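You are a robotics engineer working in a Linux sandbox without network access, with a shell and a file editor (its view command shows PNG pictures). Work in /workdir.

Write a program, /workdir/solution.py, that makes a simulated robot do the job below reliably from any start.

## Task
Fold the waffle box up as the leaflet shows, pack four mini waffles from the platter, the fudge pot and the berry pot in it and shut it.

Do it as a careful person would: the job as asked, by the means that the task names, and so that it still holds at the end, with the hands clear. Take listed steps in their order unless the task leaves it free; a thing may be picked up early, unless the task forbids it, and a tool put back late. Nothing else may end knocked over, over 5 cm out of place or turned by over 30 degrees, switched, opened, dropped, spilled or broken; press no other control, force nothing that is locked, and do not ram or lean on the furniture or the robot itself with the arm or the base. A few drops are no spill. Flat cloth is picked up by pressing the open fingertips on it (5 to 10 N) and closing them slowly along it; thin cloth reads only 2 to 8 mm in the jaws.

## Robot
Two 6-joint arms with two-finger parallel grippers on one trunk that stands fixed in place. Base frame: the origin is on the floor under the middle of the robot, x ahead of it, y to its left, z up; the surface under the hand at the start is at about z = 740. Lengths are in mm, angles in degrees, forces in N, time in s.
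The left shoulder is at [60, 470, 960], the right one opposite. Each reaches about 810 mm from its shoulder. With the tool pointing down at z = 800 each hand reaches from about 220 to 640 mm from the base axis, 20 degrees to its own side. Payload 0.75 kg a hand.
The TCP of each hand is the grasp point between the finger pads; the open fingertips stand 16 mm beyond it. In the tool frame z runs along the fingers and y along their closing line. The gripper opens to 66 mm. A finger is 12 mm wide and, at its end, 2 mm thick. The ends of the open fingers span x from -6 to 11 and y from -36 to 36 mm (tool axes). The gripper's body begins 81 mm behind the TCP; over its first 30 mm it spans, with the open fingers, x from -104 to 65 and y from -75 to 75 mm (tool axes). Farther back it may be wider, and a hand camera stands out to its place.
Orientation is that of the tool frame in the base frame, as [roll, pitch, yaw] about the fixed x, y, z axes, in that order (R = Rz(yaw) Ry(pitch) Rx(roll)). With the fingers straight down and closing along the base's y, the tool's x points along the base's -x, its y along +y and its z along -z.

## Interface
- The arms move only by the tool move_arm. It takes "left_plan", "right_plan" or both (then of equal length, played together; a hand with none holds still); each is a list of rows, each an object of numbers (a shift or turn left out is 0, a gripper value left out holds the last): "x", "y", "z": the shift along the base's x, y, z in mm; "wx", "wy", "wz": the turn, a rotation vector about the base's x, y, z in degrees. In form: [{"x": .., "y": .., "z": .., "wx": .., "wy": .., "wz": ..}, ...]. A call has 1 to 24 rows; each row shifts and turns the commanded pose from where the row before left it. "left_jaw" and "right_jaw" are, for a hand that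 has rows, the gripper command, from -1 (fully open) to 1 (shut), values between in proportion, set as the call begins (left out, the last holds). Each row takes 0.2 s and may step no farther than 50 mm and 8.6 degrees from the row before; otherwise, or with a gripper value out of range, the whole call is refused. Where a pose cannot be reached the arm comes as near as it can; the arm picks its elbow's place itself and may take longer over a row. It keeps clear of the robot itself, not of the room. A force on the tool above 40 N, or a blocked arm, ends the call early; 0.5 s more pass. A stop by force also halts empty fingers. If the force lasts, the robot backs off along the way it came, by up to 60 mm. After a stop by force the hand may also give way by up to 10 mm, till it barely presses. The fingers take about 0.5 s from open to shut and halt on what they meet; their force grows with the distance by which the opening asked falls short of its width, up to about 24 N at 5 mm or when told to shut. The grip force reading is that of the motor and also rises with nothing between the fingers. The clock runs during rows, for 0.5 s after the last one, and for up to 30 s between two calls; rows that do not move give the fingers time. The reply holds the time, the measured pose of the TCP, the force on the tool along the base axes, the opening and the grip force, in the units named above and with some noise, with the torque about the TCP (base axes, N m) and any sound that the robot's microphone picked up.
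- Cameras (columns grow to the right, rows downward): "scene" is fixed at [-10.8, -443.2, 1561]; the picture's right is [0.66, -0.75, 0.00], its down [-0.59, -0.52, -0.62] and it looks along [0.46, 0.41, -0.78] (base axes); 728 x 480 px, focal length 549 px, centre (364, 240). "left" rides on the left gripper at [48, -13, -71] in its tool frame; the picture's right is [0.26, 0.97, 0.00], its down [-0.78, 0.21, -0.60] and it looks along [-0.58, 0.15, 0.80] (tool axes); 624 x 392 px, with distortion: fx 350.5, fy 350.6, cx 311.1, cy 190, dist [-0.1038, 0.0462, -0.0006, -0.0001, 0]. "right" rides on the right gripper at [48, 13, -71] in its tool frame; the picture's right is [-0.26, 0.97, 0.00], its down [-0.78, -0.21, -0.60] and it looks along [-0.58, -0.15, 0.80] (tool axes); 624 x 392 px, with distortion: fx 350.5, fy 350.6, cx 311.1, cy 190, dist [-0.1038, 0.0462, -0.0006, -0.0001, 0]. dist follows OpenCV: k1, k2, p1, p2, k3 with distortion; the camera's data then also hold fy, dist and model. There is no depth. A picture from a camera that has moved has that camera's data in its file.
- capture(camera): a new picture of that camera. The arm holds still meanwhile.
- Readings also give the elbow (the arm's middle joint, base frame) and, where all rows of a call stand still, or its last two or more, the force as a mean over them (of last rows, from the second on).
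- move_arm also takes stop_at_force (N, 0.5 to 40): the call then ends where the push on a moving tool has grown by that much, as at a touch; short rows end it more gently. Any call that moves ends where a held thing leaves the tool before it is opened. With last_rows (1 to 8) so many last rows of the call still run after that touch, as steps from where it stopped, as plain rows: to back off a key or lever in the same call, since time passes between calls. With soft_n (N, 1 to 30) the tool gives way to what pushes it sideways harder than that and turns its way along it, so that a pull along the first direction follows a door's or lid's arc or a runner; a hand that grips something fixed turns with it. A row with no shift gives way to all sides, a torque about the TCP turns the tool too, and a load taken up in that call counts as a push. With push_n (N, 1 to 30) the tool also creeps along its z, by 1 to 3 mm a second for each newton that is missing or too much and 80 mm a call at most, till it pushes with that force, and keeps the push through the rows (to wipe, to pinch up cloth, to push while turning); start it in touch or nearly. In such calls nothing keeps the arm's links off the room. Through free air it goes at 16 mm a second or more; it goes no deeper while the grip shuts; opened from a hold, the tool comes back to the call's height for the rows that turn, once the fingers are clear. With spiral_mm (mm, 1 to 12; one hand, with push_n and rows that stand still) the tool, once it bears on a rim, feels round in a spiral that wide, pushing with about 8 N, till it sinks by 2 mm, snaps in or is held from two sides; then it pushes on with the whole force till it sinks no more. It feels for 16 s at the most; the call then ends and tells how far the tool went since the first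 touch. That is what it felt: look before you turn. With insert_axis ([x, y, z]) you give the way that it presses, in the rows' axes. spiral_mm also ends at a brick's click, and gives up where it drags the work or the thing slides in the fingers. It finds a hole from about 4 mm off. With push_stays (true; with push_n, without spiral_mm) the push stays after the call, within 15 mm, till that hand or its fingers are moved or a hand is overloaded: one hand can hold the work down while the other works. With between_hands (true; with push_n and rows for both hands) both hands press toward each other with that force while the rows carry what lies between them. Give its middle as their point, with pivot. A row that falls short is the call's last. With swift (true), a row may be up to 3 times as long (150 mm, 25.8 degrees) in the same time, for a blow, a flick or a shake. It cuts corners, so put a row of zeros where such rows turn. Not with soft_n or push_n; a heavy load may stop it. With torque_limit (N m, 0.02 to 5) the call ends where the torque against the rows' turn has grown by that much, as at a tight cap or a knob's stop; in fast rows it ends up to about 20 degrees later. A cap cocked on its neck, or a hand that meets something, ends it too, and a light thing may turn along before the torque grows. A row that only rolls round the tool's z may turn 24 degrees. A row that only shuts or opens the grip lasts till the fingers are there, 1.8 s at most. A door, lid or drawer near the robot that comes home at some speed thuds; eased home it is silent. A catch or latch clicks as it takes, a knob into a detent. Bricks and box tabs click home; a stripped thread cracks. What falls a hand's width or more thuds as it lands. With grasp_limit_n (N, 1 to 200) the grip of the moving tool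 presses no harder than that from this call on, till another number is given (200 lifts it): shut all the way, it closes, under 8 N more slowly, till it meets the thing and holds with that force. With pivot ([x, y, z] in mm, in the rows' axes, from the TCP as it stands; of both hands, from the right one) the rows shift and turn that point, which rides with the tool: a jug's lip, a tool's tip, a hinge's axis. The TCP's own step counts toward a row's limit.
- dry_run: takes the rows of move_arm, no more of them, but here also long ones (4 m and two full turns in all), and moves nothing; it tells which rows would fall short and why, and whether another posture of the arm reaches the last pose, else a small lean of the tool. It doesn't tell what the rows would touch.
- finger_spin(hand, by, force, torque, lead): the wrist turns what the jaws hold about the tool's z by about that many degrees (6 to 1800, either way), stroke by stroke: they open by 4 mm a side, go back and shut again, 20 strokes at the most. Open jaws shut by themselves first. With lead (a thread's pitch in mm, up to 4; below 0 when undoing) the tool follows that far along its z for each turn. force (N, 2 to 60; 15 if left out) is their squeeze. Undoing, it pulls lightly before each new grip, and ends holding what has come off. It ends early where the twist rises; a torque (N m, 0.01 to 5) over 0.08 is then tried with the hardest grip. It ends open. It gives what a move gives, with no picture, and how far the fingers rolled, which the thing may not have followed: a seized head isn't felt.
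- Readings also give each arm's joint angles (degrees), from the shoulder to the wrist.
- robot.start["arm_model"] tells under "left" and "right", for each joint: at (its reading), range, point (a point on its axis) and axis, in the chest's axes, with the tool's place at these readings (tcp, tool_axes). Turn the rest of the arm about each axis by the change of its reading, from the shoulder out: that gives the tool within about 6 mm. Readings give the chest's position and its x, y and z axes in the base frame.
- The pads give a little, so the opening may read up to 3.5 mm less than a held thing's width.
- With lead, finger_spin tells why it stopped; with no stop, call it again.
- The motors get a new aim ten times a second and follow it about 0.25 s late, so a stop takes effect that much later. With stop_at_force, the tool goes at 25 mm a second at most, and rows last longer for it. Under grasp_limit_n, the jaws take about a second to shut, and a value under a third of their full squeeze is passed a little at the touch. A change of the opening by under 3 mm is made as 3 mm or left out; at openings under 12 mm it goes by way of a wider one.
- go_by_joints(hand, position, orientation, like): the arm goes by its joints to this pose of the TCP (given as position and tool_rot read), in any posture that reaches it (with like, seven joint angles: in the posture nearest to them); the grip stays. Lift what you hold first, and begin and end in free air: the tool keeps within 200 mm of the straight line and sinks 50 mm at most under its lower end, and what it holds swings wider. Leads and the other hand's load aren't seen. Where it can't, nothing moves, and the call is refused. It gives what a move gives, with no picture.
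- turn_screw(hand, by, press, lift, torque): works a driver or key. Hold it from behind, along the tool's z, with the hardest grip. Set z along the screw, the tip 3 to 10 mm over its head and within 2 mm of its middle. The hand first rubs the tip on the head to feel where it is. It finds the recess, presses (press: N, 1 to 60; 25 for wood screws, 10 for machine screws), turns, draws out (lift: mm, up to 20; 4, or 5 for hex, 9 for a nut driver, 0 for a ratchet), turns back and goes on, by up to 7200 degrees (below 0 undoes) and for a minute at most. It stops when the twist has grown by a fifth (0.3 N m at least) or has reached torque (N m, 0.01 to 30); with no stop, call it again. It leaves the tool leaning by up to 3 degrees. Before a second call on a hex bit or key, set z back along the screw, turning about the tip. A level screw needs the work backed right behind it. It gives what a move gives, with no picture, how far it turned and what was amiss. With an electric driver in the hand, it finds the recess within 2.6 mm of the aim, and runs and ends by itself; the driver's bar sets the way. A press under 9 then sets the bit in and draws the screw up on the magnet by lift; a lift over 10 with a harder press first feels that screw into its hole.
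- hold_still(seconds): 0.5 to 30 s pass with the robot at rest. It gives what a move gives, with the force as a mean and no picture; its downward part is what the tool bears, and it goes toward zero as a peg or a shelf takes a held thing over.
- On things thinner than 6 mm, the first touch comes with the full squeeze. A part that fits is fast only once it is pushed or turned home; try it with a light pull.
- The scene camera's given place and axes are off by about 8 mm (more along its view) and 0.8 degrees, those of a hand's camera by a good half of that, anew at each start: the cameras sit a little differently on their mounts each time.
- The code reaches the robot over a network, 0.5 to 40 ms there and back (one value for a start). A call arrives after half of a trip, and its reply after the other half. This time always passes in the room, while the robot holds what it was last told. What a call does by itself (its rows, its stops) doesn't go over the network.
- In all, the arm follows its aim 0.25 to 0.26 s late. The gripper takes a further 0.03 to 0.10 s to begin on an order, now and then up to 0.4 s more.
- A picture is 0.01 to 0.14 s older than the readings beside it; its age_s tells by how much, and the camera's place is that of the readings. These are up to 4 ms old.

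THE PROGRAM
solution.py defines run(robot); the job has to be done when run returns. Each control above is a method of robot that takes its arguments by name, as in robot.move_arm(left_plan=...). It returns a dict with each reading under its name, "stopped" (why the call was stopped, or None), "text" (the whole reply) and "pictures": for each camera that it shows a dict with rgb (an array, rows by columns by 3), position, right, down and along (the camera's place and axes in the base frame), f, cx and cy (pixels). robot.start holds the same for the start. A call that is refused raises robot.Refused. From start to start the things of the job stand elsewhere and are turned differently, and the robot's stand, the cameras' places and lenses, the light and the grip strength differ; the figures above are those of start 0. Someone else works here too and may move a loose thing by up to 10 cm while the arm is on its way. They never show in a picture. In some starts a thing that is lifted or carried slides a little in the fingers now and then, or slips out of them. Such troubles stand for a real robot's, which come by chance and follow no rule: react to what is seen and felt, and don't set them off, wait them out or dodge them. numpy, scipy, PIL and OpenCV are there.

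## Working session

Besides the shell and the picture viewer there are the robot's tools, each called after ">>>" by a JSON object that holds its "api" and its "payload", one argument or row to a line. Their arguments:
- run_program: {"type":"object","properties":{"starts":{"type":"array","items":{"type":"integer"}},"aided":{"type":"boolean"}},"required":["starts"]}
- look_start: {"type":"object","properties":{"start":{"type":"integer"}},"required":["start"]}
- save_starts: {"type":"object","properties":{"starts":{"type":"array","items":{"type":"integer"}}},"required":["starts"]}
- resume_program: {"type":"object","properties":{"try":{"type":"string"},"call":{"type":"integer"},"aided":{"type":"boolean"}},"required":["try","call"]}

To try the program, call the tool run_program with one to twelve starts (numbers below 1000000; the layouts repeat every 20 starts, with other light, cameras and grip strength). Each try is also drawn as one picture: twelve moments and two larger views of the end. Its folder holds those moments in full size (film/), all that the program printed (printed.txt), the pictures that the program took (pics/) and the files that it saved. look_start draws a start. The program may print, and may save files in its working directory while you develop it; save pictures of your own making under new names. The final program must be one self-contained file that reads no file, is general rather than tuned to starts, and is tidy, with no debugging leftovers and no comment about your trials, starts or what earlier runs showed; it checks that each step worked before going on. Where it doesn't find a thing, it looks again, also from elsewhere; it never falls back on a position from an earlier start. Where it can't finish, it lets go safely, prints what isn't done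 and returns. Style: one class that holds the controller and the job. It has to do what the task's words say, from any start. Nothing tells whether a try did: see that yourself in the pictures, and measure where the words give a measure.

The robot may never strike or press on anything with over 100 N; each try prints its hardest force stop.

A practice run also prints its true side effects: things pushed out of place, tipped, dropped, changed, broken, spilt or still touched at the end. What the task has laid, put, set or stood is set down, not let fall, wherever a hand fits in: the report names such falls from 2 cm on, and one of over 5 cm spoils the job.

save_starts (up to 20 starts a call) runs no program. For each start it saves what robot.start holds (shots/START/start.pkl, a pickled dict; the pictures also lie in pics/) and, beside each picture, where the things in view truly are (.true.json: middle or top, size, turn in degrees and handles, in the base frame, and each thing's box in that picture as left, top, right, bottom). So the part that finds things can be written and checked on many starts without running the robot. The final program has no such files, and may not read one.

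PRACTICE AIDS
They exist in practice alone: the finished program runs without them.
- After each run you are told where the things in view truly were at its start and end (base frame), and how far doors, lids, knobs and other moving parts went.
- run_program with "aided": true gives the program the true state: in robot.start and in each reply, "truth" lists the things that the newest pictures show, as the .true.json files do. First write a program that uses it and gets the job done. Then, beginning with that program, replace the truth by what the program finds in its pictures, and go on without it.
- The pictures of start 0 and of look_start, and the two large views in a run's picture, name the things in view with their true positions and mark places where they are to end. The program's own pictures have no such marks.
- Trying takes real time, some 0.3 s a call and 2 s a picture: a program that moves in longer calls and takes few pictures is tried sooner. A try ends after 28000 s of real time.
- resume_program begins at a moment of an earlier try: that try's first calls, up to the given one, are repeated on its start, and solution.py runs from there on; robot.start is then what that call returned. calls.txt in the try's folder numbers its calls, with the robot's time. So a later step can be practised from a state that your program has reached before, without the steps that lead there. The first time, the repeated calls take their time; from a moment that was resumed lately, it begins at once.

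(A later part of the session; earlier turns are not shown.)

```bash
cd /workdir; ls; ls -t | head
```

```text
dev
marks
pics
runs
shots
solution.py
src
start0
runs
solution.py
dev
shots
src
marks
pics
start0
```

```bash
cd /workdir; cat dev/flat.py; cat dev/extra.py; cat src/g_pack.py
```

```text
def run(robot):
    """packing practice on the flat blank"""
    job=Dev(Spy(robot)); job.told={}; job.shots=[]; job.no=int(re.findall(r'start(\d+)',os.getcwd())[-1]); job.trace=None
    EXTRA[job.no,'put']=job.no==0
    job.begin(); job.calibrate(); job.drag_blank(vec(365,25,3),2); job.park(LEFT)
    job.leave_tray_at=lambda goal:None; job.mark=lambda i:None
    for name,step,_ in job.plan()[13:19]:
        log('==',name)
        if not job.attempt(name,job.logged(step),{}): break
    job.peek('end')
EXTRA={}
    # --------------------------------------------------------------------------- packing

    def in_box_frame(self, points):
        return (points[..., :2] - self.box[:2]) @ turn(self.box[2] * Z)[:2, :2]

    def from_walls(self, points):
        """How far points lie outside the tray's walls; inside them it is below zero."""
        return np.abs(self.in_box_frame(points)).max(-1) - SIDE_HINGE

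    def goods_from(self, camera, inside):
        def wanted(grid):
            return self.from_walls(grid) < -10 if inside else self.from_walls(grid) > 20

        return [thing for kind in GOODS for thing in find_things(kind, camera, inside, wanted)]

    def look_in_box(self, expected):
        """The goods in the box; if they are not as many as expected, from other places too."""
        sights = []
        for x, y, z, azimuth, tilt in BOX_VIEWS:
            pose = vec(x, y, z), leaning(azimuth, tilt), TIP
            sights.append(self.goods_from(self.approach(RIGHT, pose, OPEN, self.lid_scans()), True))
            if len(sights[-1]) == expected:
                return sights[-1]
        return sorted(sights, key=len)[1]

    def seek(self, kind):
        """Look from one place after another till a thing of this kind shows outside the box."""
        for x, y, z, azimuth, tilt in SURVEYS:
            self.swing(RIGHT, (vec(x, y, z), leaning(azimuth, tilt), TIP), BASE, OPEN)
            things = self.goods_from(self.view(RIGHT), False)
            if any(thing.kind is kind for thing in things):
                return things
        raise RuntimeError(f"no {kind.name} is to be seen")

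    def free_place(self, kind, things):
        """The place nearest to a slot where a thing, and the fingers on it, fit between others."""
        places = table_grid((-54, 55), (-34, 39), 2)[..., :2].reshape(-1, 2)
        room = np.full(len(places), 3.0)
        for thing in things:
            skew = wrap(thing.frame[2] - self.box[2], 90) if thing.kind is WAFFLE else 0
            half = thing.kind.width / 2 * (cos(skew) + abs(sin(skew)))
            between = np.abs(places - self.in_box_frame(thing.frame)) - half
            for extent in (kind.width / 2, vec(10, kind.width / 2 + 9)):
                room = np.minimum(room, (between - extent).max(1))
        cost = np.min([np.linalg.norm(places - slot, axis=1) + index
                       for index, slot in enumerate(kind.slots)], 0) - 3 * room
        best = np.where(room > -1, cost, np.inf).argmin()
        if room[best] <= -1:
            raise RuntimeError(f"the box has no room left for a {kind.name}")
        return vec(*places[best], 0)

    def best_grasp(self, kind, things):
        """The thing, and the azimuth to take it from, that leave the fingers the most room."""
        def room(thing, azimuth):
            frame = vec(*thing.frame[:2], azimuth)
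            if not self.reaches(RIGHT, *[holding_pose(kind, z) for z in (0, 80)], frame=frame):
                return -np.inf
            fingers = frame + np.outer((-38, 38), vec(-sin(azimuth), cos(azimuth), 0))
            rooms = [apart(finger, other.frame) - 0.55 * other.kind.width
                     for finger in fingers for other in things if other is not thing]
            rooms += [*self.from_walls(fingers) - 15, 14]
            return min(rooms) - 0.03 * abs(azimuth - 10) - 0.004 * frame[0]

        def azimuths(thing):
            return wrap(thing.frame[2], 90) + vec(-90, 0, 90) if kind is WAFFLE else range(-50, 101, 15)

        choice = [thing for thing in things if thing.kind is kind]
        if kind is POT:
            choice = [min(choice, key=lambda pot: pot.redness)]  # the fudge before the berries
        return max(((thing, azimuth) for thing in choice for azimuth in azimuths(thing)),
                   key=lambda grasp: room(*grasp))

    def holds(self, kind):
        return kind.width - 13 < self.gap(RIGHT) < kind.width + 6

    def check_load(self):
        if self.load and not self.holds(self.load.kind):
            raise RuntimeError(f"the {self.load.kind.name} is not in the jaws")

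    def feel_down(self, pose, frame):
        """Lower the right hand step by step to a pose; returns how far above it a touch ends it."""
        place, axes, tip = placed(pose, frame)
        distance, trim, forces = self.aim(RIGHT, tip)[0][2] - place[2], np.zeros(3), []
        for above in steps(distance, 0, int(distance / 2) + 1):
            self.check_load()
            self.follow({RIGHT: [(place + trim + above * Z, axes, tip)] * 3})
            forces.append(self.reply["right_contact_force"][2])
            if len(forces) > 2 and forces[-1] > np.median(forces[:-1]) + 2:
                return above
            miss = (self.lag(RIGHT) - trim) * (X + Y)
            trim += 0.5 * miss * (np.linalg.norm(miss) > 0.8)
        return 0

    def sight(self, thing, camera, within):
        """The frame to grasp a thing in, from a close view; it must not have moved much."""
        look, frame = thing.kind.outside, thing.frame
        seen = fit_thing(look, frame, thing.height, camera, likeness(look, camera))
        if not seen or apart(seen.frame, frame) > within:
            raise RuntimeError(f"the {thing.kind.name} is no longer where it was")
        skew = wrap(seen.frame[2] - frame[2], 90) if thing.kind is WAFFLE else 0
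        return vec(*seen.frame[:2], frame[2] + skew)

    def pick_up(self, thing, azimuth):
        """Keep a thing in sight while the jaws come down around it, and lift it."""
        kind, thing.frame = thing.kind, vec(*thing.frame[:2], azimuth)
        self.swing(RIGHT, holding_pose(kind, 130, 35), thing.frame, OPEN)
        self.move(RIGHT, holding_pose(kind, 67, 35), frame=thing.frame)
        camera = self.view(RIGHT)
        if not stands_on_platter(thing, camera):
            thing.height = ON_TABLE
        thing.frame = self.sight(thing, camera, 15)
        self.move(RIGHT, holding_pose(kind, 55), holding_pose(kind, 42), frame=thing.frame)
        self.sight(thing, self.view(RIGHT), 6)
        if self.feel_down(holding_pose(kind, thing.height - 1), thing.frame) > 3:
            raise RuntimeError(f"a finger meets something beside the {kind.name}")
        self.sight(thing, self.view(RIGHT), 8)
        self.move(RIGHT, gap=SHUT, grip=4, rows=7)
        self.load = thing
        self.check_load()
        self.move(RIGHT, holding_pose(kind, CARRIED), frame=thing.frame, speed=15)
        self.check_load()

    def lower_load(self, frame, height):
        """Lower the load from above a place till it stands; returns how far above `height`."""
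        self.check_load()
        self.move(RIGHT, holding_pose(self.load.kind, height + 38), frame=frame, speed=15)
        return self.feel_down(holding_pose(self.load.kind, height - 4), frame) - 4

    def put_down(self, place):
        """Carry the load to a place in the box and set it down there."""
        kind, before = self.load.kind, self.box
        frame = before + turn(before[2] * Z) @ place
        self.move(RIGHT, holding_pose(kind, CARRIED), frame=frame, speed=20)
        self.look(scans=self.lid_scans())
        if not self.is_at(before, 6, 3):
            raise RuntimeError("the box has moved")
        if self.lower_load(frame, IN_BOX) > 13:
            raise RuntimeError(f"the {kind.name} meets something in the box")
        self.load = None
        self.move(RIGHT, gap=kind.width + 7, rows=4)
        self.move(RIGHT, holding_pose(kind, 90), frame=frame, speed=15)

    def pack(self, count):
        """Put one more thing in the box, unless `count` are in it."""
        if self.packed is None:
            self.leave_tray_at(FOR_PACKING)
            self.packed = self.look_in_box(count - 1)
        if len(self.packed) < count:
            kind = next(kind for kind in GOODS
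                        if sum(thing.kind is kind for thing in self.packed) < len(kind.slots))
            place = self.free_place(kind, self.packed)
            self.pick_up(*self.best_grasp(kind, self.seek(kind)))
            self.put_down(place)
            self.packed = self.look_in_box(count)
        if len(self.packed) < count:
            raise RuntimeError(f"only {len(self.packed)} things are in the box")

    # -------------------------------------------------------------------------- shutting

    def tip_lid_over(self):
        """Raise the back wall against a finger at the front; then the left hand's jaws, astride
        the wall's top, bend the lid forward till its wings are inside the sides."""
        self.approach(RIGHT, profile_pose(vec(0, -150, 130), 125), OPEN, self.lid_scans())
        self.move(RIGHT, profile_pose(vec(0, -122, 25), 140), gap=SHUT, grip=FULL_GRIP)
        self.move(RIGHT, profile_pose(vec(0, -100.5, 25), 140), speed=5)
        self.settle(RIGHT)
        self.swing(LEFT, profile_pose(vec(0, 380, 230), 50, -33), gap=OPEN)
        if self.folds["lid"] < 25:
            self.move(LEFT, profile_pose(vec(0, 350, 105), 15, -33),
                      profile_pose(on_back(min(self.lid_rise() - 5, 45), 200), 15, -33))
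            self.move(LEFT, *[profile_pose(on_back(rise, distance), slope, -33)
                              for rise, distance, slope
                              in ((47, 175, 20), (55, 160, 22), (75, 130, 28), (90, 105, 28))], speed=15)
            self.move(LEFT, profile_pose(vec(0, 114, 38), 28, 33), speed=6)
        else:
            self.move(LEFT, profile_pose(vec(0, 260, 45), 20, 33), profile_pose(vec(0, 150, 24), 20, 33))
            self.move(LEFT, *[profile_pose(on_back(rise, 32), 20, 33) for rise in (50, 65, 80)], speed=5)
        self.move(LEFT, profile_pose(vec(0, 98.2, 35), 28, 33), speed=5)
        self.move(LEFT, profile_pose(vec(0, 98.2, 35), 50, 33), spin=2.7)
        self.settle(LEFT)
        self.move(RIGHT, profile_pose(vec(0, -140, 30), 140), profile_pose(vec(0, -170, 130), 125))
        self.move(RIGHT, gap=OPEN, rows=3)
        self.folds.update({"back wall": 89, "lid": 64})
        self.look(RIGHT, scans={"lid": (20, 85), "flap": (30, 100)})
        if self.folds["lid"] < 54:
            raise RuntimeError("the wings do not go inside the sides")

    def tuck_flap_in(self):
        """Bend the flap under with one finger while the other lowers the lid onto the tray."""
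        def pose(ajar, fold):
            return profile_pose(on_flap(ajar, fold), 135 - ajar, -23)

        ajar = max(24, 89 - self.folds["lid"])
        self.move(RIGHT, backed(pose(ajar + 0.5, 55), 25), gap=46)
        self.settle(RIGHT)
        self.move(RIGHT, pose(ajar + 0.5, 55), speed=5)
        self.move(RIGHT, pose(ajar, 72), pose(22, 90), speed=4, push=3 * Y)
        for fold in (118, 126, 134):
            self.move(RIGHT, pose(19, fold), pose(16, fold), speed=4, push=4 * Y)
            self.settle(RIGHT, 1.5, 2)
            self.move(RIGHT, pose(13, fold), pose(11, fold), speed=2)
            if self.lag(RIGHT)[2] > -3.5:
                break
        else:
            raise RuntimeError("the flap does not go in behind the front wall")
        self.move(RIGHT, *[profile_pose(vec(0, y, z), slope, 23) for y, z, slope
                           in ((-38, 77, 115), (-44, 73, 100), (-47, 69, 90))], spin=4, push=0 * Z)

    def press_lid(self):
        self.move(RIGHT, profile_pose(vec(0, -47, 69), 90, 23), gap=46)
        self.move(RIGHT, profile_pose(vec(0, -47, 54), 90, 23), speed=3)
        self.move(RIGHT, push=-5 * Z, rows=3)
        self.wait(30)
        short = -self.lag(RIGHT)[2]
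        self.lift_off(RIGHT, 60)
        if short > 4:
            raise RuntimeError("something keeps the lid from going down")

    def shut(self):
        if self.folds["back wall"] + self.folds["lid"] < 168:
            self.leave_tray_at(FOR_PACKING)
            self.tip_lid_over()
            self.tuck_flap_in()
            self.folds.update({"back wall": 88, "lid": 92, "flap": 88})
            self.press_lid()
            self.move(LEFT, profile_pose(vec(0, 115, 45), 50, 33), speed=4)
            self.move(LEFT, profile_pose(vec(0, 190, 130), 50, 33))
        else:
            self.approach(RIGHT, profile_pose(vec(0, -47, 130), 90, 23), 46)
            self.press_lid()
        self.move(RIGHT, profile_pose(vec(0, -190, 130), 115), gap=OPEN)
        self.look(*HANDS, scans={"lid": (40, 96)})
        if self.folds["back wall"] + self.folds["lid"] < 174:
            raise RuntimeError("the lid does not stay down")
```

```bash
cd /workdir; ls runs | tail -8; for d in runs/110_start0; do ls $d; tail -20 $d/log.txt; done; cat src/d_poses.py
```

```text
108_start2
108_start24
109_start19
109_start24
110_start0
110_start12
110_start17
110_start36
cal35.pkl
calls.txt
film
film.png
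log.txt
looks.pkl
markn38.pkl
markn48.pkl
pics
printed.txt
shots.pkl
solution.py
trace.txt
  cal d(1.0 -2.1 -0.1|0) [-0.3  0.9  1.1 -0.1 -0.8 -1.3  0.7  0.3  3.9 -0.7 -1.1  0.2  0.  -4.3 -0.1  0.1  0. ] [-1.  -1.6  0.3  0.3  0.5 -0.9 -0.4 -0.   2.2 -0.5 -0.   2.5  1.1 -6.6  0.1 -0.3  0. ] [ 8.   4.5 -5.5  0.2  0.2 -0.4]
  #38 t72 look  (479 55 1) d(1.1 -2.0 -0.1|0) 195:2 
  #48 t85 look l (364 22 1) d(1.4 -1.9 -0.1|0) 237:2 
== pack a waffle
ERR pack:1559 look_in_box:1806 look_in_box:1433 approach:1008 swing:890 joints_at:886 joints_for:121 a pose is beyond the right arm's reach
  #60 t100 look  (364 22 1) d(1.3 -2.0 -0.1|0) 189:1 
ERR pack:1559 look_in_box:1806 look_in_box:1433 approach:1008 swing:890 joints_at:886 joints_for:121 a pose is beyond the right arm's reach
  #71 t112 look  (364 22 1) d(1.3 -2.1 -0.1|0) 189:1 
ERR pack:1559 look_in_box:1806 look_in_box:1433 approach:1008 swing:890 joints_at:886 joints_for:121 a pose is beyond the right arm's reach
  #82 t125 look  (364 22 1) d(1.3 -2.1 -0.1|0) 189:1 
ERR pack:1559 look_in_box:1806 look_in_box:1433 approach:1008 swing:890 joints_at:886 joints_for:121 a pose is beyond the right arm's reach
  #93 peek end ([363.0, 24.0], 1.0, 0) 
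# ---------------------------------------------------------------------------------- poses

OPEN, SHUT = 66, 0
FULL_GRIP = 200
TIP = vec(1.5, 0, 16)             # the point between the ends of the fingers
BASE = vec(0, 0, 0)               # the base frame, raised to the table top, as x, y, yaw

# Where the box is put for each part of the work, so that the arms reach it: x, y, yaw.
FOR_SIDES, FOR_FRONT, FOR_BACK = vec(385, 75, 0), vec(358, 50, -8), vec(385, 50, -15)
FOR_FLAP, FOR_PACKING = vec(355, 55, 5), vec(370, -30, 3)

FRONT_SCANS = {"front wall": (0, 92), "wall top": (0, 95)}

PARKED = {LEFT: (vec(330, 400, 230), leaning(-15, 0), TIP),
          RIGHT: (vec(330, -400, 230), leaning(15, 0), TIP)}

# Views that calibrate a hand: y of the point looked at, azimuth, tilt, roll and distance.
VIEWS = {
    LEFT: [(120, 5, 45, -105, 320), (240, 50, 45, -150, 240), (240, -85, 15, -15, 280),
           (0, -10, 25, 90, 320), (0, -160, 30, -120, 280), (60, -70, 40, 150, 280),
           (240, 80, 10, 30, 280)],
    RIGHT: [(-120, 100, 20, -30, 320), (-120, 145, 35, 60, 320), (0, 40, 30, -90, 320),
            (-120, -20, 40, 165, 280), (-120, -65, 30, -165, 240), (60, 10, 40, -105, 320),
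            (60, 100, 40, 105, 320)]}

# The right hand's views of the goods: x, y and z of its fingertips, azimuth and tilt.
BOX_VIEWS = [(-45, 15, 170, 0, -14), (-30, -45, 230, 90, -14), (15, -75, 230, 120, -21)]
SURVEYS = [(315, -330, 230, 12, 0), (290, -230, 210, 0, 0), (290, -440, 210, 10, 0),
           (260, -330, 230, 10, -18), (430, -440, 200, 55, 0), (400, -160, 220, 15, 5),
           (400, -400, 180, -10, 5), (330, -330, 220, 95, 0)]


def placed(pose, frame):
    """A pose given in a frame on the table, in the base frame."""
    place, axes, tip = pose
    heading = turn(frame[2] * Z)
    return vec(frame[0], frame[1], TABLE) + heading @ place, heading @ axes, tip


def backed(pose, distance):
    place, axes, tip = pose
    return place - distance * axes[:, 2], axes, tip


def view_pose(hand, target, axes, distance):
    """The pose from which the hand's camera has `target` in the middle of its picture."""
    mirror = -1 if hand == LEFT else 1
    return target, axes, vec(48, 13 * mirror, -71) + distance * vec(-0.58, -0.15 * mirror, 0.8)


def pinch_pose(hinge, out, inside, height, tilt, gap):
    """The jaws astride a panel that lies toward `out`, the inner fingertip `inside` its hinge."""
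    axes = turn(tilt * np.cross(out, Z)) @ tool_axes(-Z, np.abs(out))
    return hinge - inside * out + height * Z, axes, TIP - out.sum() * gap / 2 * Y


def wall_pose(hinge, out, angle, radius):
    """The jaws on both faces of a wall that stands at `angle`, `radius` from its hinge."""
    axis = np.cross(out, Z)
    return (hinge + HALF_CARD * Z + radius * turn(angle * axis) @ out,
            turn((angle - 90) * axis) @ tool_axes(-Z, np.abs(out)), TIP)


def ear_pose(sx, sy, angle, height):
    """The jaws, from above, on both faces of an ear that is folded by `angle`."""
    along = vec(-sx * sin(angle), sy * cos(angle), 0)
    facing = sx if sy > 0 else 1
    return (vec(sx * SIDE_HINGE, sy * EAR_HINGE, height) + 40 * along,
            tool_axes(-Z, np.cross(-Z, facing * along)), TIP)


def ear_angle(sx, sy, camera, state):
    """An ear's fold, from the flutes along its top edge; None if they do not show."""
    angles, radii = np.arange(-30.0, 121), np.arange(8.0, 58)[:, None]
    along = np.stack([-sx * sin(angles), sy * cos(angles), 0 * angles], -1)[:, None]
    edge = radii * along + np.interp(radii, (39.3, 59.2), (48.9, 38.6)) * Z
    edge = edge @ turn(sx * (state[FOLD[f"{SIDES[sx]} side"]] - 90) * Y)
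    edge = (edge + vec(sx * SIDE_HINGE, sy * EAR_HINGE, HALF_CARD)) @ turn(-state[2] * Z)
    bright = sample(camera.tone, project(camera, edge + vec(*state[:2], TABLE)))[..., 2]
    ripple = np.abs(2 * bright[:, 4:-4] - bright[:, 8:] - bright[:, :-8]).clip(0, 0.5)
    ripple = np.convolve(np.nan_to_num(ripple).mean(1), np.ones(3) / 3, "same")
    return angles[ripple.argmax()] if ripple.max() > 0.2 else None


def heading(angle):
    """A direction in the box's middle plane: 0 points toward the lid's end, 90 up."""
    return vec(0, cos(angle), sin(angle))


def profile_pose(place, slope, finger=0, lean=0):
    """The jaws in the box's middle plane, coming from `heading(slope)`.

    `finger` moves the point that is put at `place` along the closing line, toward the finger
    that is nearer the lid when the hand points down."""
    closing = heading(slope - 90)
    return place, turn(-lean * closing) @ tool_axes(-heading(slope), closing), TIP + finger * Y


def tray_pose(height, tilt=0):
    """The jaws on the finished front wall, the tray tipped forward by `tilt`."""
    return profile_pose(vec(28, -98.2, 0) + turn(tilt * X) @ vec(0, 4.9, height), 90 + tilt)


def back_hinge(tilt=0):
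    return -98.2 * Y + turn(tilt * X) @ vec(0, 194.9, HALF_CARD)


def flap_pose(rise, fold, tilt=0, slope=None):
    """The jaws on the flap, folded by `fold`, when back wall and lid rise at `rise`."""
    place = back_hinge(tilt) + (WALL + LID) * heading(rise) + 22 * heading(rise + fold)
    return profile_pose(place, rise + fold if slope is None else slope, lean=15)


def wing_pose(sx, rise, fold):
    """The jaws on a wing, folded by `fold`, coming from the flap's end of the lid."""
    along = heading(rise)
    out = sx * cos(fold) * X + sin(fold) * heading(rise + 90)
    place = back_hinge() + sx * WING_HINGE * X + 198 * along + 30 * out
    return place, tool_axes(-cos(25) * along - sin(25) * out, np.cross(out, along)), TIP


def on_front_flap(wall, top, distance):
    """A point on the outer face of the inner wall, `distance` from the front wall's top."""
    return (vec(0, -END_HINGE, HALF_CARD) + WALL * heading(180 - wall)
            + distance * heading(180 - wall - top) + HALF_CARD * heading(270 - wall - top))


def on_back(rise, distance):
    """A point on the outside of the back wall and the lid, when both rise at `rise`."""
    return back_hinge() + distance * heading(rise) + HALF_CARD * heading(rise - 90)


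def on_flap(ajar, fold):
    """A point on the outside of the flap, folded by `fold`, when the lid is `ajar`."""
    along = 180 - ajar + fold
    return (back_hinge() + WALL * Z + LID * heading(180 - ajar) + 32 * heading(along)
            + HALF_CARD * heading(along - 90))


def holding_pose(kind, height, short=0):
    """The jaws on a thing that stands at `height`, or `short` of it; in the thing's frame."""
    return vec(-short, 0, height + kind.hold), leaning(0, 15), vec(3.5, 0, 16)
```

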